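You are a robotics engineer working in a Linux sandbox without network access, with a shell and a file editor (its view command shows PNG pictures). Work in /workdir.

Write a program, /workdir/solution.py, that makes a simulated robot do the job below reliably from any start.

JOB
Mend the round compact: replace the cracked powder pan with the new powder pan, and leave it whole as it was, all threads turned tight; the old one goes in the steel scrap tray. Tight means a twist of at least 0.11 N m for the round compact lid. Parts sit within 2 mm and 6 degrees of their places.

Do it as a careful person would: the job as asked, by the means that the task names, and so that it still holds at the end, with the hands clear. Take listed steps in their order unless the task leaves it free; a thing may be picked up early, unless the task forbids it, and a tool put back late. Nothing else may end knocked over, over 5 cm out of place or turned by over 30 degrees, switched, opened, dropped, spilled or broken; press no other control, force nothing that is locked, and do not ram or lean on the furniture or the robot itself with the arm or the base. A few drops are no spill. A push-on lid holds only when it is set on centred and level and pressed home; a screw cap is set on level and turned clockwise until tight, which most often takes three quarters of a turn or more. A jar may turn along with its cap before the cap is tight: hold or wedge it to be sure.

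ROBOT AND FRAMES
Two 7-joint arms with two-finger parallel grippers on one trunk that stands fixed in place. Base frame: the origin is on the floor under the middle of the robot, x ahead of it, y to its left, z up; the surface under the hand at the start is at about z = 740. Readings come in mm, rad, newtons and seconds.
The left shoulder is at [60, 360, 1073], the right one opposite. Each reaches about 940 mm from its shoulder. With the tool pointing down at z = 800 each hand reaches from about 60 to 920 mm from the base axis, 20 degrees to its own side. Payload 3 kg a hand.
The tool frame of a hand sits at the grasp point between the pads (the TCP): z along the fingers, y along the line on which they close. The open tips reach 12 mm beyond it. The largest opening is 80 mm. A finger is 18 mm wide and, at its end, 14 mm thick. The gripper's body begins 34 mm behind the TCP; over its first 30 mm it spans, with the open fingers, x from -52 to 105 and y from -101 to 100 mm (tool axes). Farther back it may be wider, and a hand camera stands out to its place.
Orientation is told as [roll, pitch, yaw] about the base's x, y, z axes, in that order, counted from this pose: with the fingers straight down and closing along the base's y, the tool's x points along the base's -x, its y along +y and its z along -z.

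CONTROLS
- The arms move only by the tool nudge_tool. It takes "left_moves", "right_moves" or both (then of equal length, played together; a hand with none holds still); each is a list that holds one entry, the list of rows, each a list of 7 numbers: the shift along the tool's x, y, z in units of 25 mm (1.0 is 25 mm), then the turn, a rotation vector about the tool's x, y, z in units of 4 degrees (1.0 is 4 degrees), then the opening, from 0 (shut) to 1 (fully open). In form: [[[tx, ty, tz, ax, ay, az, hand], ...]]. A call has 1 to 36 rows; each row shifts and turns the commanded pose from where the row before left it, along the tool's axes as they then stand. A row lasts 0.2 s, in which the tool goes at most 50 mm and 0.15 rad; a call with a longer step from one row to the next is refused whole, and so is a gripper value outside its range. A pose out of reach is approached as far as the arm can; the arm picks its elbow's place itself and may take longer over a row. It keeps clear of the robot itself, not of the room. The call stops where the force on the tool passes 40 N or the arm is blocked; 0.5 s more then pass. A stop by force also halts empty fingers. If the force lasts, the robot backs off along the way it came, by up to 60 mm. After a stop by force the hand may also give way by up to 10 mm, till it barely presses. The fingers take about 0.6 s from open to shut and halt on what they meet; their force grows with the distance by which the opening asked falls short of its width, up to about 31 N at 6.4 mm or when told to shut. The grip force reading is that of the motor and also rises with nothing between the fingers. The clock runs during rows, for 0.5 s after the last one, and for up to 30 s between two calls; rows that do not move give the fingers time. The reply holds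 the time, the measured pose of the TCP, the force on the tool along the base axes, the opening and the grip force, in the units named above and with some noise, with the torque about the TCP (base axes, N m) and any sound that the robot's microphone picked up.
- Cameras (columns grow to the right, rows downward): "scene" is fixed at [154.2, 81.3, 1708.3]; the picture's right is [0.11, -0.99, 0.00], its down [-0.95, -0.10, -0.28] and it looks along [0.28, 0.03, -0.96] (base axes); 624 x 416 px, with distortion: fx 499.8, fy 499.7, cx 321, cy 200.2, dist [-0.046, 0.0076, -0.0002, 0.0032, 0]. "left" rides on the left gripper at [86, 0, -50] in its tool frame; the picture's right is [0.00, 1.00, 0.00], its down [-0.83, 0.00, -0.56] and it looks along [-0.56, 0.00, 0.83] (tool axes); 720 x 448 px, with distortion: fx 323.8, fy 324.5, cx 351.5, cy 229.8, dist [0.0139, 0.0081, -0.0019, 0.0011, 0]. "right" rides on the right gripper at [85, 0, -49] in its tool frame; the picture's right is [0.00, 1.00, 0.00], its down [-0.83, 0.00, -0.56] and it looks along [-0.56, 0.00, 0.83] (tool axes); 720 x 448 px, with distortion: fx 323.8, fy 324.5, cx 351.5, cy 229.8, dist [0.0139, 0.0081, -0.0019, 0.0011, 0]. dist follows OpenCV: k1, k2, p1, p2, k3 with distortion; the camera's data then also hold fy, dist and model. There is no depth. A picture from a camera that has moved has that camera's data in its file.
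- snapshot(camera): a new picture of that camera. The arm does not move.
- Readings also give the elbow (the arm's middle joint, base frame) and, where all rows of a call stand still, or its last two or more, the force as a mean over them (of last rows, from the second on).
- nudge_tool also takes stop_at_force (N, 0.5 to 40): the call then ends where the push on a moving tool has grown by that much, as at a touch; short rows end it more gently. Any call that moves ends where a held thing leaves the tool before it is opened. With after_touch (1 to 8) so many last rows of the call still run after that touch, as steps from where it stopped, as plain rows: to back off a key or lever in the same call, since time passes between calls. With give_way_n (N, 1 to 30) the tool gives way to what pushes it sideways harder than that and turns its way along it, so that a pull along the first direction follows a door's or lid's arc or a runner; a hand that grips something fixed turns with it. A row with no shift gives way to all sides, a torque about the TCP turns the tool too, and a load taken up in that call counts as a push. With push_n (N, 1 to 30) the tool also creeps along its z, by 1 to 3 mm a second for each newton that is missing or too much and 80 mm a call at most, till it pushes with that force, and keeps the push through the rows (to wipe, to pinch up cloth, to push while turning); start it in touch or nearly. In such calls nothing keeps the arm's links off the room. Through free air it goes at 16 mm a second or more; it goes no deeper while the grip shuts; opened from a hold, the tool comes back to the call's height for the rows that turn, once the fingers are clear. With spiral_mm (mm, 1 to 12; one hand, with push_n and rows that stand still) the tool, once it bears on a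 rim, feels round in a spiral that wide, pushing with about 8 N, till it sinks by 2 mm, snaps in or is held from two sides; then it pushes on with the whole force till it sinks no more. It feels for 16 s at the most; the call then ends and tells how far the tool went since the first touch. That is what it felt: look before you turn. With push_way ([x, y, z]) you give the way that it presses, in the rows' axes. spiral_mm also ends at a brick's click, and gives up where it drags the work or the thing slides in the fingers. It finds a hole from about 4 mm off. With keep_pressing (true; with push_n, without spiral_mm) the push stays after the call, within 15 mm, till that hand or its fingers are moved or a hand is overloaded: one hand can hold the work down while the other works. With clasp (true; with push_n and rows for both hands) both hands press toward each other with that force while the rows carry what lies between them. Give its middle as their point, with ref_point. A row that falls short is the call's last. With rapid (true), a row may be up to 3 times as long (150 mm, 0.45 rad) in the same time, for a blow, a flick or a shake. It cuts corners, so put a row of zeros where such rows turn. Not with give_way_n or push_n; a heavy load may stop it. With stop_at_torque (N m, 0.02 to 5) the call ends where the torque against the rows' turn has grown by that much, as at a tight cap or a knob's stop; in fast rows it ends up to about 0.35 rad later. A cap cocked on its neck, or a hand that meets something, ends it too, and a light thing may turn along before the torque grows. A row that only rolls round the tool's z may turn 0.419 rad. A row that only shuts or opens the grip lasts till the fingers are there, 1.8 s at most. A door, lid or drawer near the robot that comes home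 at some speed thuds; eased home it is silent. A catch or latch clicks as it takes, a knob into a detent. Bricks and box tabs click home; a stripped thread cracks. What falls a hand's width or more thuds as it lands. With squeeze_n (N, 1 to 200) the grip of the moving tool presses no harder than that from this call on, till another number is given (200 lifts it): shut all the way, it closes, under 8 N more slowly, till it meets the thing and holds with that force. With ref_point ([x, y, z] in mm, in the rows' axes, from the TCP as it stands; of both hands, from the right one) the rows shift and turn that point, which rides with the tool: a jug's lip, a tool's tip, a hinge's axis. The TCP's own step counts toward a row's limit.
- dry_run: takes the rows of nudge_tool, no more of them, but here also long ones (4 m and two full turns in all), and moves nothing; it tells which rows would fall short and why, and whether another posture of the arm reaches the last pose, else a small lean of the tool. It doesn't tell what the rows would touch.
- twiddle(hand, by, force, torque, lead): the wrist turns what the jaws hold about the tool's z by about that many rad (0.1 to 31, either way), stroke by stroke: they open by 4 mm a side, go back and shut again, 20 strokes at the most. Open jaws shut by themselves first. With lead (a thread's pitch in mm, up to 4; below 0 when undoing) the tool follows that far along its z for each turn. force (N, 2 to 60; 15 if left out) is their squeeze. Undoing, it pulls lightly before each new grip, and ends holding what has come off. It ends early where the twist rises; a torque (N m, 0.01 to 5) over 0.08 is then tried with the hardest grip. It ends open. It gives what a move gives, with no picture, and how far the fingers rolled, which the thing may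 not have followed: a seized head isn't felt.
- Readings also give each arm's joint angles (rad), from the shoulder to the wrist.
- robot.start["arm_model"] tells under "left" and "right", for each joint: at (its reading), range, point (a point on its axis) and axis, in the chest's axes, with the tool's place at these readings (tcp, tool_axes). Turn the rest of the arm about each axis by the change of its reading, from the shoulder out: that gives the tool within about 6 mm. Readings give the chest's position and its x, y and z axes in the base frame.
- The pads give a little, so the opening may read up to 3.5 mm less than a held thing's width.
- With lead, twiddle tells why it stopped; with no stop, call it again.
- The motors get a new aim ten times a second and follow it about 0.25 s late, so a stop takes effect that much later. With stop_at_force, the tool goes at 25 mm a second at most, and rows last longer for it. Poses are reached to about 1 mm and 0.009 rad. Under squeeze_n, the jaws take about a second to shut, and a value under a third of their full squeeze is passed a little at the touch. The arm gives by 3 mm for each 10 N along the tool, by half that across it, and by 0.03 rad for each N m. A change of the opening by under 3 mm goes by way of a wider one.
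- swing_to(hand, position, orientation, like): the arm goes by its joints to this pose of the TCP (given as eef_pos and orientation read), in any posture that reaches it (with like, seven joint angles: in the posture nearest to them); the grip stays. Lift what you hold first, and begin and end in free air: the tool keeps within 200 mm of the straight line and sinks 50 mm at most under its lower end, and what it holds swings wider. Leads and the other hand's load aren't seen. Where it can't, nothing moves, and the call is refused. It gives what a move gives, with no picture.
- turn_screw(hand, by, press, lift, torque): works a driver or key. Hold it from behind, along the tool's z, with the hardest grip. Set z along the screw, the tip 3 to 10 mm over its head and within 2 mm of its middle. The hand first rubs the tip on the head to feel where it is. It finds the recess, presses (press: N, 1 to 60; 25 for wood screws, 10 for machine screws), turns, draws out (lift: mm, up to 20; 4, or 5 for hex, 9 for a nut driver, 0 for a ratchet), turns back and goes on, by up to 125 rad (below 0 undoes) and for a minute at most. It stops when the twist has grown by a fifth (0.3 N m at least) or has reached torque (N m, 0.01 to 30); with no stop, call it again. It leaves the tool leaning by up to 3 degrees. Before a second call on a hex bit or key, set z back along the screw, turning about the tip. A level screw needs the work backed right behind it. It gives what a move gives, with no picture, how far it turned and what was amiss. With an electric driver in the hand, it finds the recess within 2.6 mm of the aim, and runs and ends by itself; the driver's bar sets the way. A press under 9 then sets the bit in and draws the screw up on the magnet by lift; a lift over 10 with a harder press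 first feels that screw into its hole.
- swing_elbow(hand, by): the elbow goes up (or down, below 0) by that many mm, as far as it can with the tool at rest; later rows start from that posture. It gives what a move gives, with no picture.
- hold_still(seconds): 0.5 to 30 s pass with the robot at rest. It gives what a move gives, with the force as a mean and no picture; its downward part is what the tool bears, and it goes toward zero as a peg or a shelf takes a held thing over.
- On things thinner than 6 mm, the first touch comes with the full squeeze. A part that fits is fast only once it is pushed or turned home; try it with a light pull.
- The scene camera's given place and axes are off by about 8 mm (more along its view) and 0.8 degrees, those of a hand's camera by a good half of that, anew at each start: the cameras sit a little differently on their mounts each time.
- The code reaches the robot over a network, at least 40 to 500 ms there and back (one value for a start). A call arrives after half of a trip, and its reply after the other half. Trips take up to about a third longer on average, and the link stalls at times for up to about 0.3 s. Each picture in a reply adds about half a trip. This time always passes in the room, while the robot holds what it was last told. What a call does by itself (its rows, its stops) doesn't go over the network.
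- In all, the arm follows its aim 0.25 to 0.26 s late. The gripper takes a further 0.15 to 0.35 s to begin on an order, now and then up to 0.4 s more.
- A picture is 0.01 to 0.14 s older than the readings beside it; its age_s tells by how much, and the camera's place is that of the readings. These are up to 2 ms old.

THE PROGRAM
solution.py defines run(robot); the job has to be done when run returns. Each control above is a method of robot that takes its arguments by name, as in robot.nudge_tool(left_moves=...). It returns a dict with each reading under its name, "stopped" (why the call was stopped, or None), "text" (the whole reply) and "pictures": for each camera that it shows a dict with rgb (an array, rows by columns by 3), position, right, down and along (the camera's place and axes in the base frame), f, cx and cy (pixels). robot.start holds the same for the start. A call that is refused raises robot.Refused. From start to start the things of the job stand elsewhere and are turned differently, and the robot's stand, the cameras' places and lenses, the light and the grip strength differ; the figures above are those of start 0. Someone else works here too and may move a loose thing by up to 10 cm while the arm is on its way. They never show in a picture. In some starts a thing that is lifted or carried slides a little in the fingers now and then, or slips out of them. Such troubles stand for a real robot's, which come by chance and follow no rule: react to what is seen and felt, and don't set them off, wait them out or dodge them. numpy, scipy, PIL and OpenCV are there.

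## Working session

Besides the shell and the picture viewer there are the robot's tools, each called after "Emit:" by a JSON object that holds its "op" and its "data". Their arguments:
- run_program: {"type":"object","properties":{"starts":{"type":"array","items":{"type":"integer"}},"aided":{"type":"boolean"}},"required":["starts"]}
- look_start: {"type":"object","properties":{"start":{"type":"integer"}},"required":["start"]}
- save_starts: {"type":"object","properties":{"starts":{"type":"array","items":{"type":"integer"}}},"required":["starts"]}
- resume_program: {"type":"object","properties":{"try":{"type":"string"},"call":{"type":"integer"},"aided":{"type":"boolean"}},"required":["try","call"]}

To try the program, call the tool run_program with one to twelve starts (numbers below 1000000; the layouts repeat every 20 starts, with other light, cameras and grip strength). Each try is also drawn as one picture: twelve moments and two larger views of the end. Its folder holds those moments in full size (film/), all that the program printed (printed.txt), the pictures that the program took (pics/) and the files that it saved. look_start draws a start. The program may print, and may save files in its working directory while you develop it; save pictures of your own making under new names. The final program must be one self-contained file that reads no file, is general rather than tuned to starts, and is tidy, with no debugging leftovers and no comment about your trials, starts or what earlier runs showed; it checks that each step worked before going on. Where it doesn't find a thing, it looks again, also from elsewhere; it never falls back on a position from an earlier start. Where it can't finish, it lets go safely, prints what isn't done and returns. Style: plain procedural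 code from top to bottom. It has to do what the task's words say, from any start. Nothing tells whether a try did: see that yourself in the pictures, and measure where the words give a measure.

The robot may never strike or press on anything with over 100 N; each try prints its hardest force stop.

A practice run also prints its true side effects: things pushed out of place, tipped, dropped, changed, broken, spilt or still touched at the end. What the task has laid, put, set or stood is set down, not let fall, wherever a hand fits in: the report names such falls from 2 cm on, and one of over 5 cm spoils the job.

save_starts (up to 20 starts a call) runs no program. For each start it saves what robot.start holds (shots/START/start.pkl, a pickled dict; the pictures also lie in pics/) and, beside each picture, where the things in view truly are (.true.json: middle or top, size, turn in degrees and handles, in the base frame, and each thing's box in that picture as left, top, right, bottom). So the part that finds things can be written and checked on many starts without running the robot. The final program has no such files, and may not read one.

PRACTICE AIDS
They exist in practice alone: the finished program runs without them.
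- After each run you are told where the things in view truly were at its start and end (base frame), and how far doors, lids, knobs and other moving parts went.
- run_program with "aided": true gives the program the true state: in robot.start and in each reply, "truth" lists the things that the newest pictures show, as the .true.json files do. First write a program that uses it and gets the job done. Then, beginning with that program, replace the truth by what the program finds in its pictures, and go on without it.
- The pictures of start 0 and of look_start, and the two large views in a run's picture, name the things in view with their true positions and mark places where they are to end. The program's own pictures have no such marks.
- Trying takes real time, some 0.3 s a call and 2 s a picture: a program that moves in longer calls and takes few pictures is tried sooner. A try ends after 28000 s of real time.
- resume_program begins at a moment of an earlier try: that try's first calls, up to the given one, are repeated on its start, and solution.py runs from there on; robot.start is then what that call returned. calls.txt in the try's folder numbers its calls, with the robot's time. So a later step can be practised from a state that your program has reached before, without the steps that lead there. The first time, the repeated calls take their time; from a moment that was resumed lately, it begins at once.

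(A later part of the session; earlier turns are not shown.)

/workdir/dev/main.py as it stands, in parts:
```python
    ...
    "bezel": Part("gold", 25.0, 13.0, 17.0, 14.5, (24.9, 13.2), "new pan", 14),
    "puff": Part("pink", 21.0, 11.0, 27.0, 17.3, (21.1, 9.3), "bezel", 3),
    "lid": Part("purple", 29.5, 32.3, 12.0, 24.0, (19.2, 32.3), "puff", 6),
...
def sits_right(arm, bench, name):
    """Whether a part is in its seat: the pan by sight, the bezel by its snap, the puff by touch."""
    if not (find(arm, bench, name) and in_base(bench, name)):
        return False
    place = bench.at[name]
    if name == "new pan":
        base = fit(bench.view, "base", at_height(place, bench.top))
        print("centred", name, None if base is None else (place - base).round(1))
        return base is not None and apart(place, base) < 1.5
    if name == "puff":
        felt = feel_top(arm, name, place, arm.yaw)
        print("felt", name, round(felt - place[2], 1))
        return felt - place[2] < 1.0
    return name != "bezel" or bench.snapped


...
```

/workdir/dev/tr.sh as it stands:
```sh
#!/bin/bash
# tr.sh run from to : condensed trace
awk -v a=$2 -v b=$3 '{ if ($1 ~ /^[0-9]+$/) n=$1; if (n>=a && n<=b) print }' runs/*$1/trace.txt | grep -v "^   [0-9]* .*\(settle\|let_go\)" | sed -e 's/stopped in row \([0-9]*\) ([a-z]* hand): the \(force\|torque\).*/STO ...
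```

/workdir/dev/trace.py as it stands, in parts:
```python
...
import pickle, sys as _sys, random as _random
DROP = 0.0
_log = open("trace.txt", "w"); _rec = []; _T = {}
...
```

Emit:
{"op": "run_program", "data": {"starts": [11,4,14,15,16,17,18,19], "aided": true}}

```text
start 11: the program ran to its end; ended at 544 s after 318 calls; force stops 0; side effects: none; picture: runs/030_start11/film.png
truly, at the start (base frame, mm): new powder pan middle [564.0, -66.0, 758.0], turned -140.0 degrees; round compact lid middle [390.0, -23.0, 780.0], turned -58.0 degrees; scrap tray top [558.0, 102.0, 756.0], turned -90.0 degrees; steel scrap tray middle [558.0, 102.0, 759.0], turned -90.0 degrees; repairs work board middle [487.0, -63.0, 746.0], turned -90.0 degrees; black sock tray middle [635.0, -525.0, 757.0], turned -90.0 degrees; compact leaflet middle [835.0, -19.0, 873.0], turned -76.0 degrees
truly, at the end (base frame, mm): round compact lid middle [400.0, -32.0, 780.0], turned 7.0 degrees; cracked powder pan middle [557.0, 105.0, 762.0], turned -101.0 degrees; scrap tray top [558.0, 101.0, 756.0], turned -90.0 degrees; repairs work board middle [488.0, -63.0, 746.0], turned -90.0 degrees; steel scrap tray middle [558.0, 101.0, 759.0], turned -90.0 degrees; black sock tray middle [635.0, -525.0, 757.0], turned -90.0 degrees; pink face cloth middle [406.0, -765.0, 761.0]; compact leaflet middle [835.0, -19.0, 873.0], turned -76.0 degrees
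The compact is mended and the cracked pan is in the scrap tray.

start 4: the program ran to its end; ended at 552 s after 315 calls; force stops 0; side effects: none; picture: runs/030_start4/film.png
truly, at the start (base frame, mm): round compact base middle [570.0, -99.0, 760.0], turned -112.0 degrees; new powder pan middle [653.0, -89.0, 758.0], turned -99.0 degrees; round compact lid middle [570.0, -99.0, 780.0], turned -112.0 degrees; scrap tray top [662.0, 136.0, 756.0], turned -94.0 degrees; steel scrap tray middle [662.0, 136.0, 759.0], turned -94.0 degrees; repairs work board middle [581.0, -24.0, 746.0], turned -94.0 degrees; compact leaflet middle [933.0, 17.0, 873.0], turned -92.0 degrees; black sock tray middle [735.0, -525.0, 757.0], turned -90.0 degrees
truly, at the end (base frame, mm): round compact base middle [580.0, -107.0, 760.0], turned -114.0 degrees; round compact lid middle [580.0, -107.0, 780.0], turned -42.0 degrees; cracked powder pan middle [663.0, 137.0, 762.0], turned -153.0 degrees; scrap tray top [662.0, 135.0, 756.0], turned -94.0 degrees; repairs work board middle [581.0, -24.0, 746.0], turned -94.0 degrees; steel scrap tray middle [662.0, 135.0, 759.0], turned -94.0 degrees; compact leaflet middle [933.0, 17.0, 873.0], turned -92.0 degrees; pink face cloth middle [506.0, -765.0, 761.0]
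The compact is mended and the cracked pan is in the scrap tray.

start 14: the program ran to its end; ended at 520 s after 305 calls; force stops 0; side effects: none; picture: runs/030_start14/film.png
truly, at the start (base frame, mm): round compact base middle [577.0, -129.0, 760.0], turned -31.0 degrees; new powder pan middle [473.0, -50.0, 758.0], turned -22.0 degrees; round compact lid middle [577.0, -129.0, 780.0], turned -31.0 degrees; scrap tray top [547.0, 95.0, 756.0], turned -168.0 degrees; steel scrap tray middle [547.0, 95.0, 759.0], turned -168.0 degrees; repairs work board middle [541.0, 17.0, 746.0], turned -89.0 degrees; black sock tray middle [685.0, -425.0, 757.0], turned -90.0 degrees; compact leaflet middle [857.0, 107.0, 873.0], turned -90.0 degrees
truly, at the end (base frame, mm): round compact base middle [587.0, -125.0, 760.0], turned -33.0 degrees; new powder pan middle [586.0, -124.0, 770.0], turned -12.0 degrees; round compact lid middle [587.0, -125.0, 780.0], turned 21.0 degrees; cracked powder pan middle [545.0, 95.0, 762.0], turned -57.0 degrees; scrap tray top [547.0, 95.0, 756.0], turned -168.0 degrees; repairs work board middle [541.0, 17.0, 746.0], turned -89.0 degrees; steel scrap tray middle [547.0, 95.0, 759.0], turned -168.0 degrees; black sock tray middle [685.0, -425.0, 757.0], turned -90.0 degrees; compact leaflet middle [857.0, 107.0, 873.0], turned -90.0 degrees
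The compact is mended and the cracked pan is in the scrap tray.

start 15: the program ran to its end; ended at 562 s after 338 calls; force stops 0; side effects: none; picture: runs/030_start15/film.png
truly, at the start (base frame, mm): round compact base middle [474.0, 72.0, 760.0], turned -121.0 degrees; new powder pan middle [482.0, -42.0, 758.0], turned -42.0 degrees; round compact lid middle [474.0, 72.0, 780.0], turned -121.0 degrees; scrap tray top [496.0, 214.0, 756.0], turned -116.0 degrees; steel scrap tray middle [496.0, 214.0, 759.0], turned -116.0 degrees; repairs work board middle [474.0, 131.0, 746.0], turned -89.0 degrees; black sock tray middle [635.0, -375.0, 757.0], turned -90.0 degrees; compact leaflet middle [820.0, 144.0, 873.0], turned -83.0 degrees
truly, at the end (base frame, mm): round compact base middle [484.0, 65.0, 760.0], turned -123.0 degrees; round compact lid middle [484.0, 65.0, 780.0], turned -71.0 degrees; cracked powder pan middle [496.0, 215.0, 762.0], turned -101.0 degrees; scrap tray top [496.0, 214.0, 756.0], turned -116.0 degrees; repairs work board middle [474.0, 131.0, 746.0], turned -89.0 degrees; steel scrap tray middle [496.0, 214.0, 759.0], turned -116.0 degrees; pink face cloth middle [406.0, -615.0, 761.0]; compact leaflet middle [820.0, 144.0, 873.0], turned -83.0 degrees; white guest towel middle [596.0, -600.0, 757.0]; black sock tray middle [635.0, -375.0, 757.0], turned -90.0 degrees
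The compact is mended and the cracked pan is in the scrap tray.

start 16: the program ran to its end; ended at 579 s after 323 calls; force stops 0; side effects: none; picture: runs/030_start16/film.png
truly, at the start (base frame, mm): round compact base middle [473.0, 3.0, 760.0], turned -77.0 degrees; new powder pan middle [402.0, 39.0, 758.0], turned 88.0 degrees; round compact lid middle [473.0, 3.0, 780.0], turned -77.0 degrees; scrap tray top [509.0, 143.0, 756.0], turned -91.0 degrees; steel scrap tray middle [509.0, 143.0, 759.0], turned -91.0 degrees; repairs work board middle [437.0, -21.0, 746.0], turned -91.0 degrees; compact leaflet middle [783.0, 55.0, 873.0], turned -106.0 degrees
truly, at the end (base frame, mm): round compact base middle [482.0, -7.0, 760.0], turned -79.0 degrees; round compact lid middle [482.0, -7.0, 780.0], turned -58.0 degrees; cracked powder pan middle [506.0, 148.0, 762.0], turned -118.0 degrees; scrap tray top [510.0, 143.0, 756.0], turned -91.0 degrees; repairs work board middle [438.0, -21.0, 746.0], turned -91.0 degrees; steel scrap tray middle [510.0, 143.0, 759.0], turned -91.0 degrees; compact leaflet middle [783.0, 55.0, 873.0], turned -106.0 degrees; black sock tray middle [585.0, -525.0, 757.0], turned -90.0 degrees; pink face cloth middle [356.0, -765.0, 761.0]; white guest towel middle [546.0, -750.0, 757.0]
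The compact is mended and the cracked pan is in the scrap tray.

start 17: the program ran to its end; ended at 555 s after 350 calls; force stops 0; side effects: none; picture: runs/030_start17/film.png
truly, at the start (base frame, mm): round compact base middle [377.0, 29.0, 760.0], turned -109.0 degrees; new powder pan middle [515.0, -26.0, 758.0], turned -12.0 degrees; round compact lid middle [377.0, 29.0, 780.0], turned -109.0 degrees; scrap tray top [514.0, 163.0, 756.0], turned -92.0 degrees; steel scrap tray middle [514.0, 163.0, 759.0], turned -92.0 degrees; compact leaflet middle [734.0, -88.0, 873.0], turned -88.0 degrees; black sock tray middle [585.0, -475.0, 757.0], turned -90.0 degrees; repairs work board middle [438.0, 1.0, 746.0], turned -92.0 degrees
truly, at the end (base frame, mm): round compact base middle [387.0, 24.0, 760.0], turned -108.0 degrees; round compact lid middle [387.0, 24.0, 780.0], turned -56.0 degrees; cracked powder pan middle [515.0, 168.0, 762.0], turned -150.0 degrees; scrap tray top [514.0, 163.0, 756.0], turned -92.0 degrees; repairs work board middle [438.0, 1.0, 746.0], turned -92.0 degrees; steel scrap tray middle [514.0, 163.0, 759.0], turned -92.0 degrees; compact leaflet middle [734.0, -88.0, 873.0], turned -88.0 degrees; black sock tray middle [585.0, -475.0, 757.0], turned -90.0 degrees; pink face cloth middle [356.0, -715.0, 761.0]; white guest towel middle [546.0, -700.0, 757.0]
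The compact is mended and the cracked pan is in the scrap tray.

start 18: the program ran to its end; ended at 616 s after 381 calls; force stops 0; side effects: none; picture: runs/030_start18/film.png
truly, at the start (base frame, mm): round compact base middle [614.0, -107.0, 760.0], turned -95.0 degrees; new powder pan middle [540.0, -30.0, 758.0], turned -137.0 degrees; round compact lid middle [614.0, -107.0, 780.0], turned -95.0 degrees; scrap tray top [614.0, -255.0, 756.0], turned -109.0 degrees; steel scrap tray middle [614.0, -255.0, 759.0], turned -109.0 degrees; repairs work board middle [579.0, -76.0, 746.0], turned -90.0 degrees
truly, at the end (base frame, mm): round compact base middle [624.0, -96.0, 760.0], turned -90.0 degrees; new powder pan middle [623.0, -97.0, 770.0], turned -128.0 degrees; round compact lid middle [624.0, -96.0, 780.0], turned -42.0 degrees; cracked powder pan middle [613.0, -255.0, 762.0], turned -55.0 degrees; scrap tray top [614.0, -254.0, 756.0], turned -109.0 degrees; repairs work board middle [579.0, -75.0, 746.0], turned -90.0 degrees; steel scrap tray middle [614.0, -254.0, 759.0], turned -109.0 degrees; compact leaflet middle [886.0, 70.0, 873.0], turned -96.0 degrees
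Mishap: the new pan stands 2.2 mm too high.
The compact is mended and the cracked pan is in the scrap tray.

start 19: the program ran to its end; ended at 632 s after 332 calls; force stops 0; side effects: none; picture: runs/030_start19/film.png
truly, at the start (base frame, mm): round compact base middle [352.0, -4.0, 760.0], turned -125.0 degrees; new powder pan middle [454.0, -107.0, 758.0], turned 135.0 degrees; round compact lid middle [352.0, -4.0, 780.0], turned -125.0 degrees; scrap tray top [498.0, 58.0, 756.0], turned -161.0 degrees; compact leaflet middle [754.0, 15.0, 873.0], turned -96.0 degrees; steel scrap tray middle [498.0, 58.0, 759.0], turned -161.0 degrees; black sock tray middle [585.0, -475.0, 757.0], turned -90.0 degrees; repairs work board middle [445.0, -10.0, 746.0], turned -90.0 degrees
truly, at the end (base frame, mm): round compact base middle [359.0, -13.0, 760.0], turned -127.0 degrees; round compact lid middle [359.0, -13.0, 780.0], turned -75.0 degrees; cracked powder pan middle [497.0, 58.0, 762.0], turned -152.0 degrees; scrap tray top [498.0, 58.0, 756.0], turned -161.0 degrees; repairs work board middle [445.0, -10.0, 746.0], turned -90.0 degrees; steel scrap tray middle [498.0, 58.0, 759.0], turned -161.0 degrees; black sock tray middle [585.0, -475.0, 757.0], turned -90.0 degrees; pink face cloth middle [356.0, -715.0, 761.0]; compact leaflet middle [754.0, 15.0, 873.0], turned -96.0 degrees; white guest towel middle [546.0, -700.0, 757.0]
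Mishap: the fingers closed to 0 mm, which isn't the puff.
The compact is mended and the cracked pan is in the scrap tray.
```

```bash
cd /workdir; ls runs | tail -9; for d in runs/030_*; do echo "== $d"; grep "^touched\|^pressed\|^centred\|^felt\|^screw\|^tight\|^unscrew\|^Mishap\|in hand" $d/trace.txt | sed 's/  */ /g' | tr '\n' ';' | cut -c1-1100; echo; done
```

```text
029_start9
030_start11
030_start14
030_start15
030_start16
030_start17
030_start18
030_start19
030_start4
== runs/030_start11
unscrew 300 1.8;unscrew 600 3.6; in hand new pan [ 1. -0. 0.] tilt 0;touched new pan [0.1 0.4 0.2];pressed new pan [ 0.2 -0.1 -0. ] ;centred new pan [ 0.3 0.1 12. ];centred new pan [ 0.4 0.1 12. ]; in hand bezel [-0. 0. -0.] tilt 0;touched bezel [-0.1 -0.2 -0.2];pressed bezel [ 0.2 -0.5 -0.3] heard: snap; in hand puff [-0. 0. -1.] tilt 0;touched puff [ 0.3 0.5 -0.6];pressed puff [ 0.4 0.4 -0.7] ;felt puff 0.5;felt puff 0.5; in hand lid [-1. 0. 0.] tilt 1;touched lid [ 0.7 -0.1 13.7];pressed lid [ 0.9 -0.8 0.8] ;screw 90 2.0;screw 90 0.4;screw 195 0.1;tight 0.21 True 0.02 175 -0.6;

== runs/030_start14
unscrew 300 1.7;unscrew 600 3.4; in hand new pan [-0. 0. -0.] tilt 0;touched new pan [-0. 0.6 -0. ];pressed new pan [ 0.4 0.8 -0.2] ;centred new pan [-0.4 -0.2 12. ];centred new pan [-0.5 -0.2 12. ]; in hand bezel [-1. 0. -1.] tilt 1;touched bezel [ 0. -0.1 -0.6];pressed bezel [ 0.5 0.1 -0.9] heard: snap; in hand puff [ 0. 0. -1.] tilt 3;touched puff [ 0.2 -0.1 0. ];pressed puff [ 0.4 0.1 -0.1] ;felt puff 0.7;felt puff 0.4; in hand lid [-1. -0. 0.] tilt 0;touched lid [-0.2 0.1 -0.1];pressed lid [ 0. 0.2 -0.2] ;screw 90 1.9;screw 90 0.6;screw 194 0.0;tight 0.21 True -0.01 176 -0.5;

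== runs/030_start15
unscrew 300 1.7;unscrew 600 3.3; in hand new pan [ 0. 0. -0.] tilt 0;touched new pan [ 0.1 -0.6 0.2];pressed new pan [ 0.4 -0.8 -0.1] ;centred new pan [ 0.1 -0.1 12. ];centred new pan [ 0.1 -0.1 12. ]; in hand bezel [ 1. -1. 1.] tilt 0;touched bezel [-0.6 1. 0.3];pressed bezel [0. 0.6 0.1] heard: snap; in hand puff [-0. 0. -1.] tilt 4;touched puff [ 0.5 -1.4 0. ];pressed puff [ 0.8 -1.4 -0.1] ;felt puff 0.6;felt puff 0.5; in hand lid [-0. -1. -0.] tilt 1;touched lid [-0.3 0.4 0.3];pressed lid [0. 0.2 0.1] ;screw 90 1.9;screw 90 0.5;screw 194 0.1;tight 0.21 True 0.0 175 -0.6;

== runs/030_start16
unscrew 300 1.8;unscrew 600 3.5; in hand new pan [-0. -0. 0.] tilt 0;touched new pan [ 0.1 -0.4 3. ];pressed new pan [ 0.5 -0.5 -0.2] ;centred new pan [ 0.3 -0.3 12. ];centred new pan [ 0.3 -0.3 12. ]; in hand bezel [ 0. -0. 0.] tilt 1;touched bezel [-0.1 0.5 0.1];pressed bezel [ 0.4 0. -0.1] heard: snap; in hand puff [ 0. 1. -1.] tilt 0;touched puff [ 0.5 -0.3 -0.2];pressed puff [ 0.7 -0.3 -0.2] ;felt puff 0.5;felt puff 0.6; in hand lid [-0. 0. 0.] tilt 0;touched lid [ 0.5 -0.6 0.4];pressed lid [ 0.5 -0.7 0.1] ;screw 90 1.9;screw 90 0.5;screw 196 -0.1;tight 0.21 True 0.01 178 -0.5;

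== runs/030_start17
unscrew 300 1.5;unscrew 600 3.2; in hand new pan [-0. -0. 0.] tilt 1;touched new pan [ 0.5 -0.1 3.3];pressed new pan [ 1.9 -0.9 -0.3] ;centred new pan [-0.1 -0.2 12. ];centred new pan [-0. -0.1 12. ]; in hand bezel [ 1. -0. -0.] tilt 0;touched bezel [-0. 0.1 6.4];pressed bezel [ 0.8 -0.5 -0.1] heard: snap; in hand puff [ 1. 0. -0.] tilt 1;touched puff [ 0.5 -0.6 0.1];pressed puff [ 0.5 -0.6 0.1] ;felt puff 0.4;felt puff 0.5; in hand lid [ 1. -0. -0.] tilt 0;touched lid [ 1.5 -1.3 -0.4];pressed lid [ 1.3 -1.3 -0.5] ;screw 90 1.8;screw 90 0.3;screw 197 -0.1;tight 0.21 True 0.08 180 -0.6;

== runs/030_start18
unscrew 301 1.6;unscrew 600 3.4; in hand new pan [0. 0. 0.] tilt 1;touched new pan [1.3 0.9 3.7];pressed new pan [1.4 0.7 2.2] ;Mishap: the new pan stands 2.2 mm too high.; in hand new pan [ 0. -0. 1.] tilt 0;touched new pan [-0.1 1. 3.3];pressed new pan [ 0.3 1. -0.3] ;centred new pan [-0.2 0.2 12. ];centred new pan [-0. 0.2 12. ]; in hand bezel [1. 0. 0.] tilt 0;touched bezel [0.6 0.4 6.5];pressed bezel [0.8 1. 0.1] heard: snap; in hand puff [ 2. -0. -2.] tilt 5;touched puff [ 0.4 -0.5 -0.2];pressed puff [ 0.5 -0.4 -0.3] ;felt puff 0.3;felt puff 0.5; in hand lid [-1. 0. 0.] tilt 0;touched lid [-0.8 -0.2 0.4];pressed lid [ 0. -0.1 0.1] ;screw 90 1.9;screw 90 0.3;screw 195 0.0;tight 0.21 True 0.0 174 -0.6;

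== runs/030_start19
unscrew 300 1.6;unscrew 600 3.5; in hand new pan [ 0. -0. 1.] tilt 0;touched new pan [ 0.1 -0.2 0.6];pressed new pan [ 0.4 -0.5 0.5] ;centred new pan [ 0. -0.5 12. ];centred new pan [ 0. -0.5 12. ]; in hand bezel [ 1. -0. 0.] tilt 2;touched bezel [0.2 0.1 0.6];pressed bezel [ 0.1 -0.5 -0.1] heard: snap;Mishap: the fingers closed to 0 mm, which isn't the puff.; in hand puff [ 1. -0. -0.] tilt 0;touched puff [-0.2 -0.1 0. ];pressed puff [-0.1 -0.3 -0.1] ;felt puff 0.8;felt puff 0.4; in hand lid [-0. 0. 0.] tilt 0;touched lid [-0.1 -0.4 0. ];pressed lid [-0.1 -0.4 -0.2] ;screw 90 1.9;screw 90 0.6;screw 195 0.0;tight 0.21 True 0.02 176 -0.3;

== runs/030_start4
unscrew 300 1.7;unscrew 600 3.2; in hand new pan [-0. 0. 1.] tilt 0;touched new pan [-0.1 -0.2 0.3];pressed new pan [ 0.2 -0.5 0.2] ;centred new pan [ 0. -0.6 12. ];centred new pan [-0. -0.7 12. ]; in hand bezel [ 0. -0. 0.] tilt 1;touched bezel [-0.1 0.1 -0.2];pressed bezel [ 0.5 -0.6 -0.1] heard: snap; in hand puff [-0. 0. 0.] tilt 2;touched puff [ 0.5 -0.2 0.1];pressed puff [ 0.6 -0.5 0.1] ;felt puff 0.5;felt puff 0.5; in hand lid [-0. 0. 1.] tilt 0;touched lid [-0.4 -0. -0.1];pressed lid [-0.2 -0.3 -0.3] ;screw 90 1.7;screw 90 0.3;screw 194 0.1;tight 0.21 True -0.03 176 -0.6;
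```

```bash
cd /workdir; n=$(grep -B1 "closed to 0" runs/030_start19/trace.txt | head -1 | awk '{print $1}'); dev/tr.sh 030_start19 $((n-8)) $((n+16)); grep -c "heard" runs/030_*/trace.txt; grep -h -o "heard: [a-z, ]*" runs/0[23]*/trace.txt | sort | uniq -c
```

```text
   207 sits_right>find>look picture 36
      note bezel [353.1  -8.3 769.1] err [ 0.1 -0.3  0.1]
   208 seat>find>travel>fly 395.1 [403.8, -97.2, 837.1] 15 F [-0.4, -0.8, -0.2] T 0.01 w 66.0 0.0
   209 seat>find>look picture 37
      note puff [ 351.1 -110.   752.1] err [ 0.1 -0.   0.1]
   210 seat>pick>travel>fly 397.2 [351.9, -108.2, 837.7] 15 F [0.1, 0.2, 0.2] T -0.03 w 57.9 0.0
   213 seat>pick>sink>shift 404.7 [350.9, -110.3, 771.2] 15 F [-0.8, -1.5, -0.9] T 0.04 w 57.9 0.0
   215 seat>pick>stay 407.6 [351.0, -110.1, 769.8] 15 F [0.1, -0.7, -1.0] T -0.03 w 0.0 27.0
Mishap: the fingers closed to 0 mm, which isn't the puff.
   220 recover>fly 414.9 [351.5, -111.2, 837.4] 15 F [0.6, 0.0, 0.7] T 0.01 w 26.0 0.0
   221 find>travel>fly 416.3 [404.6, -95.6, 836.3] 15 F [-0.2, -0.1, 0.6] T 0.01 w 26.0 0.0
      truth powder puff [323.0, -174.0, 757.0] tilt 0
   222 find>look picture 38
   223 find>travel>fly 420.0 [403.1, -95.3, 953.1] 15 F [0.2, -0.1, -0.1] T 0.0 w 26.0 0.1
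   224 find>travel>fly 422.1 [351.5, -109.2, 952.0] 0 F [0.2, 0.8, -0.3] T 0.01 w 26.0 0.0
   225 find>look picture 39
   226 find>travel>fly 427.1 [375.0, -170.6, 951.7] 0 F [0.0, 0.6, 0.5] T 0.01 w 26.0 0.1
   227 find>travel>fly 429.4 [375.6, -169.4, 836.1] 0 F [0.0, -0.6, -0.3] T 0.0 w 26.0 0.1
   228 find>look picture 40
      note puff [ 322.7 -174.3  752.1] err [-0.3 -0.3  0.1]
   229 sits_right>find>travel>fly 432.7 [405.7, -22.9, 837.2] -15 F [-0.1, 0.5, 0.3] T 0.0 w 26.0 0.2
   230 sits_right>find>look picture 41
      note bezel [353.   -8.1 769.1] err [-0.  -0.1  0.1]
   231 seat>find>travel>fly 436.1 [378.3, -174.7, 837.6] 0 F [-0.4, 0.7, -0.5] T 0.03 w 26.0 0.1
runs/030_start11/trace.txt:3
runs/030_start14/trace.txt:3
runs/030_start15/trace.txt:3
runs/030_start16/trace.txt:3
runs/030_start17/trace.txt:3
runs/030_start18/trace.txt:3
runs/030_start19/trace.txt:3
runs/030_start4/trace.txt:3
     22 heard: pop
     28 heard: snap
      9 heard: snap stopped in row 
```

```bash
cd /workdir; sed -i 's/"puff": Part("pink", 21.0, 11.0, 27.0, 17.3,/"puff": Part("pink", 21.0, 11.5, 27.0, 17.0,/; s/return felt - place\[2\] < 1.0/return felt - place[2] < 0.8/' dev/main.py; cat dev/main.py dev/trace.py | sed 's/^DROP = 0.0/DROP = 0.3/' > solution.py; grep -n '^DROP\|"puff": Part' solution.py
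```

```text
24:    "puff": Part("pink", 21.0, 11.5, 27.0, 17.0, (21.1, 9.3), "bezel", 3),
760:DROP = 0.3
```

Emit:
{"op": "run_program", "data": {"starts": [20,21,22,23,25,26,27,31], "aided": true}}

```text
start 20: the program ran to its end; ended at 870 s after 399 calls; force stops 0; side effects: none; picture: runs/031_start20/film.png
truly, at the start (base frame, mm): round compact base middle [388.0, 12.0, 760.0], turned -129.0 degrees; new powder pan middle [397.0, 104.0, 758.0], turned 2.0 degrees; round compact lid middle [388.0, 12.0, 780.0], turned -129.0 degrees; scrap tray top [504.0, 231.0, 756.0], turned -90.0 degrees; steel scrap tray middle [504.0, 231.0, 759.0], turned -90.0 degrees; compact leaflet middle [739.0, 70.0, 873.0], turned -96.0 degrees; black sock tray middle [585.0, -425.0, 757.0], turned -90.0 degrees; repairs work board middle [434.0, 66.0, 746.0], turned -90.0 degrees
truly, at the end (base frame, mm): round compact base middle [390.0, 10.0, 760.0], turned -126.0 degrees; new powder pan middle [397.0, 104.0, 758.0], turned 2.0 degrees; powder puff middle [390.0, 10.0, 785.0], turned -125.0 degrees; gold bezel middle [390.0, 10.0, 776.0], turned -126.0 degrees; round compact lid middle [485.0, -20.0, 768.0], turned -11.0 degrees; scrap tray top [504.0, 231.0, 756.0], turned -90.0 degrees; repairs work board middle [434.0, 66.0, 746.0], turned -90.0 degrees; compact leaflet middle [739.0, 70.0, 873.0], turned -96.0 degrees; steel scrap tray middle [504.0, 231.0, 759.0], turned -90.0 degrees; pink face cloth middle [356.0, -665.0, 761.0]; black sock tray middle [585.0, -425.0, 757.0], turned -90.0 degrees; white guest towel middle [546.0, -650.0, 757.0]
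Mishap: the lid slipped in the fingers or out of them.
DROP lid [356.0, -73.0, 768.0] tilt 180 call 71
Mishap: the lid slipped in the fingers or out of them.
DROP lid [350.0, -80.0, 768.0] tilt 180 call 94
Mishap: the lid slipped in the fingers or out of them.
DROP lid [346.0, -83.0, 768.0] tilt 180 call 169
Mishap: the lid doesn't come to lie on the board.
Mishap: the lid slipped in the fingers or out of them.
DROP lid [487.0, -17.0, 768.0] tilt 180 call 319
Mishap: the lid slipped in the fingers or out of them.
Stopped: the lid slipped in the fingers or out of them. Not done: take off the lid, take out the puff, take off the bezel, put the cracked pan in the tray, put in the new pan, snap on the bezel, put in the puff, screw the lid tight.

start 21: the program ran to its end; ended at 670 s after 294 calls; force stops 0; side effects: none; picture: runs/031_start21/film.png
truly, at the start (base frame, mm): round compact base middle [378.0, -9.0, 760.0], turned -121.0 degrees; new powder pan middle [391.0, -160.0, 758.0], turned 150.0 degrees; round compact lid middle [378.0, -9.0, 780.0], turned -121.0 degrees; scrap tray top [497.0, 64.0, 756.0], turned -172.0 degrees; compact leaflet middle [742.0, -33.0, 873.0], turned -89.0 degrees; steel scrap tray middle [497.0, 64.0, 759.0], turned -172.0 degrees; black sock tray middle [585.0, -425.0, 757.0], turned -90.0 degrees; repairs work board middle [445.0, 40.0, 746.0], turned -90.0 degrees
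truly, at the end (base frame, mm): round compact base middle [380.0, -6.0, 760.0], turned -117.0 degrees; new powder pan middle [391.0, -160.0, 758.0], turned 150.0 degrees; powder puff middle [380.0, -7.0, 785.0], turned -117.0 degrees; gold bezel middle [380.0, -6.0, 776.0], turned -117.0 degrees; round compact lid middle [461.0, -73.0, 768.0], turned -172.0 degrees; scrap tray top [497.0, 64.0, 756.0], turned -172.0 degrees; repairs work board middle [445.0, 40.0, 746.0], turned -90.0 degrees; steel scrap tray middle [497.0, 64.0, 759.0], turned -172.0 degrees; compact leaflet middle [742.0, -33.0, 873.0], turned -89.0 degrees; black sock tray middle [585.0, -425.0, 757.0], turned -90.0 degrees
Mishap: the lid slipped in the fingers or out of them.
DROP lid [464.0, -72.0, 768.0] tilt 180 call 66
Mishap: the lid slipped in the fingers or out of them.
DROP lid [461.0, -73.0, 768.0] tilt 180 call 120
Mishap: the lid slipped in the fingers or out of them.
DROP lid [461.0, -73.0, 768.0] tilt 180 call 131
Mishap: the lid slipped in the fingers or out of them.
DROP lid [459.0, -74.0, 768.0] tilt 180 call 191
Mishap: the lid slipped in the fingers or out of them.
DROP lid [459.0, -73.0, 768.0] tilt 180 call 206
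Mishap: the lid slipped in the fingers or out of them.
Stopped: the lid slipped in the fingers or out of them. Not done: take off the lid, take out the puff, take off the bezel, put the cracked pan in the tray, put in the new pan, snap on the bezel, put in the puff, screw the lid tight.

start 22: the program ran to its end; ended at 992 s after 457 calls; force stops 0; side effects: none; picture: runs/031_start22/film.png
truly, at the start (base frame, mm): round compact base middle [531.0, 46.0, 760.0], turned -104.0 degrees; new powder pan middle [444.0, 7.0, 758.0], turned 17.0 degrees; round compact lid middle [531.0, 46.0, 780.0], turned -104.0 degrees; scrap tray top [561.0, 178.0, 756.0], turned -91.0 degrees; repairs work board middle [489.0, 14.0, 746.0], turned -91.0 degrees; compact leaflet middle [795.0, 55.0, 873.0], turned -95.0 degrees; steel scrap tray middle [561.0, 178.0, 759.0], turned -91.0 degrees; black sock tray middle [635.0, -475.0, 757.0], turned -90.0 degrees
truly, at the end (base frame, mm): round compact base middle [543.0, 39.0, 760.0], turned -106.0 degrees; round compact lid middle [543.0, 39.0, 780.0], turned -67.0 degrees; cracked powder pan middle [562.0, 181.0, 762.0], turned -151.0 degrees; scrap tray top [561.0, 178.0, 756.0], turned -91.0 degrees; repairs work board middle [489.0, 14.0, 746.0], turned -91.0 degrees; steel scrap tray middle [561.0, 178.0, 759.0], turned -91.0 degrees; compact leaflet middle [795.0, 55.0, 873.0], turned -95.0 degrees; pink face cloth middle [406.0, -715.0, 761.0]; black sock tray middle [635.0, -475.0, 757.0], turned -90.0 degrees; white guest towel middle [596.0, -700.0, 757.0]
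Mishap: the cracked pan slipped in the fingers or out of them.
DROP cracked pan [536.0, 60.0, 775.0] tilt 0 call 132
Mishap: the bezel slipped in the fingers or out of them.
DROP bezel [586.0, 53.0, 765.0] tilt 15 call 200
Mishap: the bezel slipped in the fingers or out of them.
DROP bezel [470.0, 17.0, 758.0] tilt 0 call 232
Mishap: the bezel slipped in the fingers or out of them.
DROP bezel [566.0, 47.0, 772.0] tilt 37 call 268
Mishap: the bezel slipped in the fingers or out of them.
DROP bezel [431.0, 6.0, 758.0] tilt 0 call 280
Mishap: the puff slipped in the fingers or out of them.
DROP puff [499.0, 85.0, 757.0] tilt 0 call 327
The compact is mended and the cracked pan is in the scrap tray.

start 23: the program ran to its end; ended at 543 s after 321 calls; force stops 0; side effects: none; picture: runs/031_start23/film.png
truly, at the start (base frame, mm): round compact base middle [456.0, 24.0, 760.0], turned -50.0 degrees; new powder pan middle [309.0, -133.0, 758.0], turned 121.0 degrees; round compact lid middle [456.0, 24.0, 780.0], turned -50.0 degrees; scrap tray top [435.0, 159.0, 756.0], turned 145.0 degrees; steel scrap tray middle [435.0, 159.0, 759.0], turned 145.0 degrees; repairs work board middle [431.0, 74.0, 746.0], turned -94.0 degrees; black sock tray middle [585.0, -475.0, 757.0], turned -90.0 degrees; compact leaflet middle [774.0, -17.0, 873.0], turned -77.0 degrees
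truly, at the end (base frame, mm): round compact base middle [458.0, 20.0, 760.0], turned -48.0 degrees; new powder pan middle [458.0, 20.0, 770.0], turned 106.0 degrees; powder puff middle [496.0, 10.0, 771.0], turned -73.0 degrees; gold bezel middle [458.0, 20.0, 776.0], turned -32.0 degrees; round compact lid middle [370.0, -28.0, 768.0], turned -158.0 degrees; cracked powder pan middle [440.0, 125.0, 762.0], turned -25.0 degrees; scrap tray top [435.0, 159.0, 756.0], turned 145.0 degrees; repairs work board middle [431.0, 74.0, 746.0], turned -94.0 degrees; steel scrap tray middle [435.0, 159.0, 759.0], turned 145.0 degrees; black sock tray middle [585.0, -475.0, 757.0], turned -90.0 degrees; pink face cloth middle [356.0, -715.0, 761.0]; compact leaflet middle [774.0, -17.0, 873.0], turned -77.0 degrees; white guest towel middle [546.0, -700.0, 757.0]
Mishap: the cracked pan slipped in the fingers or out of them.
DROP cracked pan [440.0, 125.0, 762.0] tilt 0 call 138
Mishap: the puff slipped in the fingers or out of them.
DROP puff [511.0, -15.0, 757.0] tilt 0 call 227
Mishap: the puff slipped in the fingers or out of them.
DROP puff [496.0, 10.0, 771.0] tilt 54 call 272
Mishap: the puff wasn't found.
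Mishap: the puff wasn't found.
Mishap: the puff wasn't found.
Mishap: the puff wasn't found.
Stopped: the puff wasn't found. Not done: put in the puff, screw the lid tight.

start 25: the program ran to its end; ended at 1301 s after 702 calls; force stops 0; side effects: none; picture: runs/031_start25/film.png
truly, at the start (base frame, mm): round compact base middle [486.0, 24.0, 760.0], turned -60.0 degrees; new powder pan middle [521.0, -107.0, 758.0], turned 100.0 degrees; round compact lid middle [486.0, 24.0, 780.0], turned -60.0 degrees; scrap tray top [501.0, 152.0, 756.0], turned -22.0 degrees; steel scrap tray middle [501.0, 152.0, 759.0], turned -22.0 degrees; repairs work board middle [523.0, 80.0, 746.0], turned -92.0 degrees; compact leaflet middle [868.0, 188.0, 873.0], turned -90.0 degrees; black sock tray middle [685.0, -375.0, 757.0], turned -90.0 degrees
truly, at the end (base frame, mm): round compact base middle [489.0, 20.0, 760.0], turned -56.0 degrees; powder puff middle [489.0, 20.0, 785.0], turned -75.0 degrees; gold bezel middle [489.0, 20.0, 776.0], turned -75.0 degrees; round compact lid middle [473.0, -81.0, 768.0], turned 54.0 degrees; cracked powder pan middle [503.0, 152.0, 762.0], turned -27.0 degrees; scrap tray top [502.0, 154.0, 756.0], turned -21.0 degrees; repairs work board middle [524.0, 80.0, 746.0], turned -92.0 degrees; steel scrap tray middle [502.0, 154.0, 759.0], turned -21.0 degrees; pink face cloth middle [456.0, -615.0, 761.0]; black sock tray middle [685.0, -375.0, 757.0], turned -90.0 degrees; white guest towel middle [646.0, -600.0, 757.0]
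Mishap: the bezel slipped in the fingers or out of them.
DROP bezel [523.0, 40.0, 771.0] tilt 33 call 123
Mishap: the fingers closed to 6 mm, which isn't the bezel.
Mishap: something is in the hand's way.
Mishap: the new pan stands 3.9 mm too high.
Mishap: the new pan slipped in the fingers or out of them.
DROP new pan [534.0, -31.0, 758.0] tilt 0 call 240
Mishap: the new pan slipped in the fingers or out of them.
DROP new pan [541.0, 13.0, 758.0] tilt 0 call 276
Mishap: the new pan slipped in the fingers or out of them.
Mishap: the arm was stopped on its way.
DROP new pan [529.0, -70.0, 758.0] tilt 0 call 311
Mishap: the new pan slipped in the fingers or out of them.
DROP new pan [538.0, 21.0, 758.0] tilt 0 call 325
Mishap: the bezel slipped in the fingers or out of them.
DROP bezel [565.0, 39.0, 776.0] tilt 52 call 389
Mishap: the bezel slipped in the fingers or out of them.
DROP bezel [610.0, 68.0, 758.0] tilt 0 call 413
Mishap: the bezel slipped in the fingers or out of them.
DROP bezel [618.0, 113.0, 758.0] tilt 0 call 455
Mishap: the bezel slipped in the fingers or out of them.
DROP bezel [573.0, 61.0, 758.0] tilt 0 call 480
Mishap: the lid slipped in the fingers or out of them.
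DROP lid [579.0, 23.0, 768.0] tilt 180 call 567
Mishap: the lid slipped in the fingers or out of them.
DROP lid [476.0, -80.0, 768.0] tilt 180 call 623
Mishap: the lid slipped in the fingers or out of them.
DROP lid [474.0, -80.0, 768.0] tilt 180 call 656
Mishap: the lid slipped in the fingers or out of them.
DROP lid [477.0, -79.0, 768.0] tilt 180 call 675
Mishap: the lid slipped in the fingers or out of them.
DROP lid [478.0, -78.0, 768.0] tilt 180 call 690
Mishap: the lid slipped in the fingers or out of them.
Stopped: the lid slipped in the fingers or out of them. Not done: screw the lid tight.

start 26: the program ran to its end; ended at 594 s after 382 calls; force stops 0; side effects: none; picture: runs/031_start26/film.png
truly, at the start (base frame, mm): round compact base middle [502.0, -39.0, 760.0], turned -124.0 degrees; new powder pan middle [352.0, 35.0, 758.0], turned -12.0 degrees; round compact lid middle [502.0, -39.0, 780.0], turned -124.0 degrees; scrap tray top [498.0, 179.0, 756.0], turned -88.0 degrees; steel scrap tray middle [498.0, 179.0, 759.0], turned -88.0 degrees; compact leaflet middle [758.0, -24.0, 873.0], turned -89.0 degrees; black sock tray middle [585.0, -475.0, 757.0], turned -90.0 degrees; repairs work board middle [433.0, 12.0, 746.0], turned -88.0 degrees
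truly, at the end (base frame, mm): round compact base middle [507.0, -46.0, 760.0], turned -127.0 degrees; round compact lid middle [507.0, -46.0, 780.0], turned -73.0 degrees; cracked powder pan middle [495.0, 179.0, 762.0], turned -168.0 degrees; scrap tray top [499.0, 179.0, 756.0], turned -88.0 degrees; repairs work board middle [433.0, 12.0, 746.0], turned -88.0 degrees; compact leaflet middle [758.0, -24.0, 873.0], turned -89.0 degrees; steel scrap tray middle [499.0, 179.0, 759.0], turned -88.0 degrees; black sock tray middle [585.0, -475.0, 757.0], turned -90.0 degrees; pink face cloth middle [356.0, -715.0, 761.0]; white guest towel middle [546.0, -700.0, 757.0]
Mishap: the puff slipped in the fingers or out of them.
DROP puff [502.0, -42.0, 785.0] tilt 3 call 89
Mishap: the cracked pan slipped in the fingers or out of them.
DROP cracked pan [502.0, -27.0, 775.0] tilt 0 call 156
Mishap: the new pan slipped in the fingers or out of them.
DROP new pan [372.0, 28.0, 758.0] tilt 0 call 201
The compact is mended and the cracked pan is in the scrap tray.

start 27: the program ran to its end; ended at 1274 s after 663 calls; force stops 0; side effects: none; picture: runs/031_start27/film.png
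truly, at the start (base frame, mm): round compact base middle [437.0, -19.0, 760.0], turned -95.0 degrees; new powder pan middle [416.0, -190.0, 758.0], turned -81.0 degrees; round compact lid middle [437.0, -19.0, 780.0], turned -95.0 degrees; scrap tray top [561.0, -46.0, 756.0], turned -47.0 degrees; black sock tray middle [635.0, -475.0, 757.0], turned -90.0 degrees; compact leaflet middle [793.0, -36.0, 873.0], turned -91.0 degrees; steel scrap tray middle [561.0, -46.0, 759.0], turned -47.0 degrees; repairs work board middle [491.0, -57.0, 746.0], turned -91.0 degrees
truly, at the end (base frame, mm): round compact base middle [438.0, -17.0, 760.0], turned -90.0 degrees; new powder pan middle [439.0, -17.0, 770.0], turned -65.0 degrees; powder puff middle [438.0, -16.0, 785.0], turned -93.0 degrees; gold bezel middle [438.0, -17.0, 776.0], turned -90.0 degrees; round compact lid middle [495.0, 71.0, 768.0], turned -98.0 degrees; cracked powder pan middle [561.0, -47.0, 762.0], turned -91.0 degrees; scrap tray top [562.0, -47.0, 756.0], turned -47.0 degrees; repairs work board middle [491.0, -57.0, 746.0], turned -91.0 degrees; steel scrap tray middle [562.0, -47.0, 759.0], turned -47.0 degrees; compact leaflet middle [793.0, -36.0, 873.0], turned -91.0 degrees
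Mishap: the new pan slipped in the fingers or out of them.
DROP new pan [478.0, -51.0, 768.0] tilt 33 call 187
Mishap: the lid slipped in the fingers or out of them.
DROP lid [535.0, 24.0, 777.0] tilt 158 call 361
Mishap: the lid slipped in the fingers or out of them.
DROP lid [496.0, 72.0, 768.0] tilt 180 call 422
Mishap: the lid slipped in the fingers or out of them.
DROP lid [492.0, 71.0, 768.0] tilt 180 call 439
Mishap: the lid doesn't come to lie on the board.
Mishap: the lid slipped in the fingers or out of them.
DROP lid [495.0, 68.0, 768.0] tilt 180 call 604
Mishap: the lid slipped in the fingers or out of them.
Stopped: the lid slipped in the fingers or out of them. Not done: screw the lid tight.

start 31: the program ran to its end; ended at 710 s after 381 calls; force stops 0; side effects: none; picture: runs/031_start31/film.png
truly, at the start (base frame, mm): round compact base middle [390.0, -23.0, 760.0], turned -58.0 degrees; new powder pan middle [564.0, -66.0, 758.0], turned -140.0 degrees; round compact lid middle [390.0, -23.0, 780.0], turned -58.0 degrees; scrap tray top [558.0, 101.0, 756.0], turned -90.0 degrees; steel scrap tray middle [558.0, 101.0, 759.0], turned -90.0 degrees; repairs work board middle [487.0, -63.0, 746.0], turned -90.0 degrees; compact leaflet middle [835.0, -20.0, 873.0], turned -76.0 degrees; black sock tray middle [635.0, -525.0, 757.0], turned -90.0 degrees
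truly, at the end (base frame, mm): round compact base middle [400.0, -29.0, 760.0], turned -61.0 degrees; round compact lid middle [400.0, -29.0, 780.0], turned 39.0 degrees; cracked powder pan middle [554.0, 101.0, 762.0], turned -101.0 degrees; scrap tray top [559.0, 101.0, 756.0], turned -90.0 degrees; repairs work board middle [488.0, -64.0, 746.0], turned -90.0 degrees; steel scrap tray middle [559.0, 101.0, 759.0], turned -90.0 degrees; black sock tray middle [635.0, -525.0, 757.0], turned -90.0 degrees; pink face cloth middle [406.0, -765.0, 761.0]; compact leaflet middle [835.0, -20.0, 873.0], turned -76.0 degrees
Mishap: the puff slipped in the fingers or out of them.
DROP puff [404.0, 41.0, 757.0] tilt 0 call 84
Mishap: the bezel slipped in the fingers or out of them.
DROP bezel [485.0, -119.0, 758.0] tilt 0 call 214
Mishap: the bezel slipped in the fingers or out of them.
DROP bezel [460.0, -56.0, 758.0] tilt 0 call 232
The compact is mended and the cracked pan is in the scrap tray.
```

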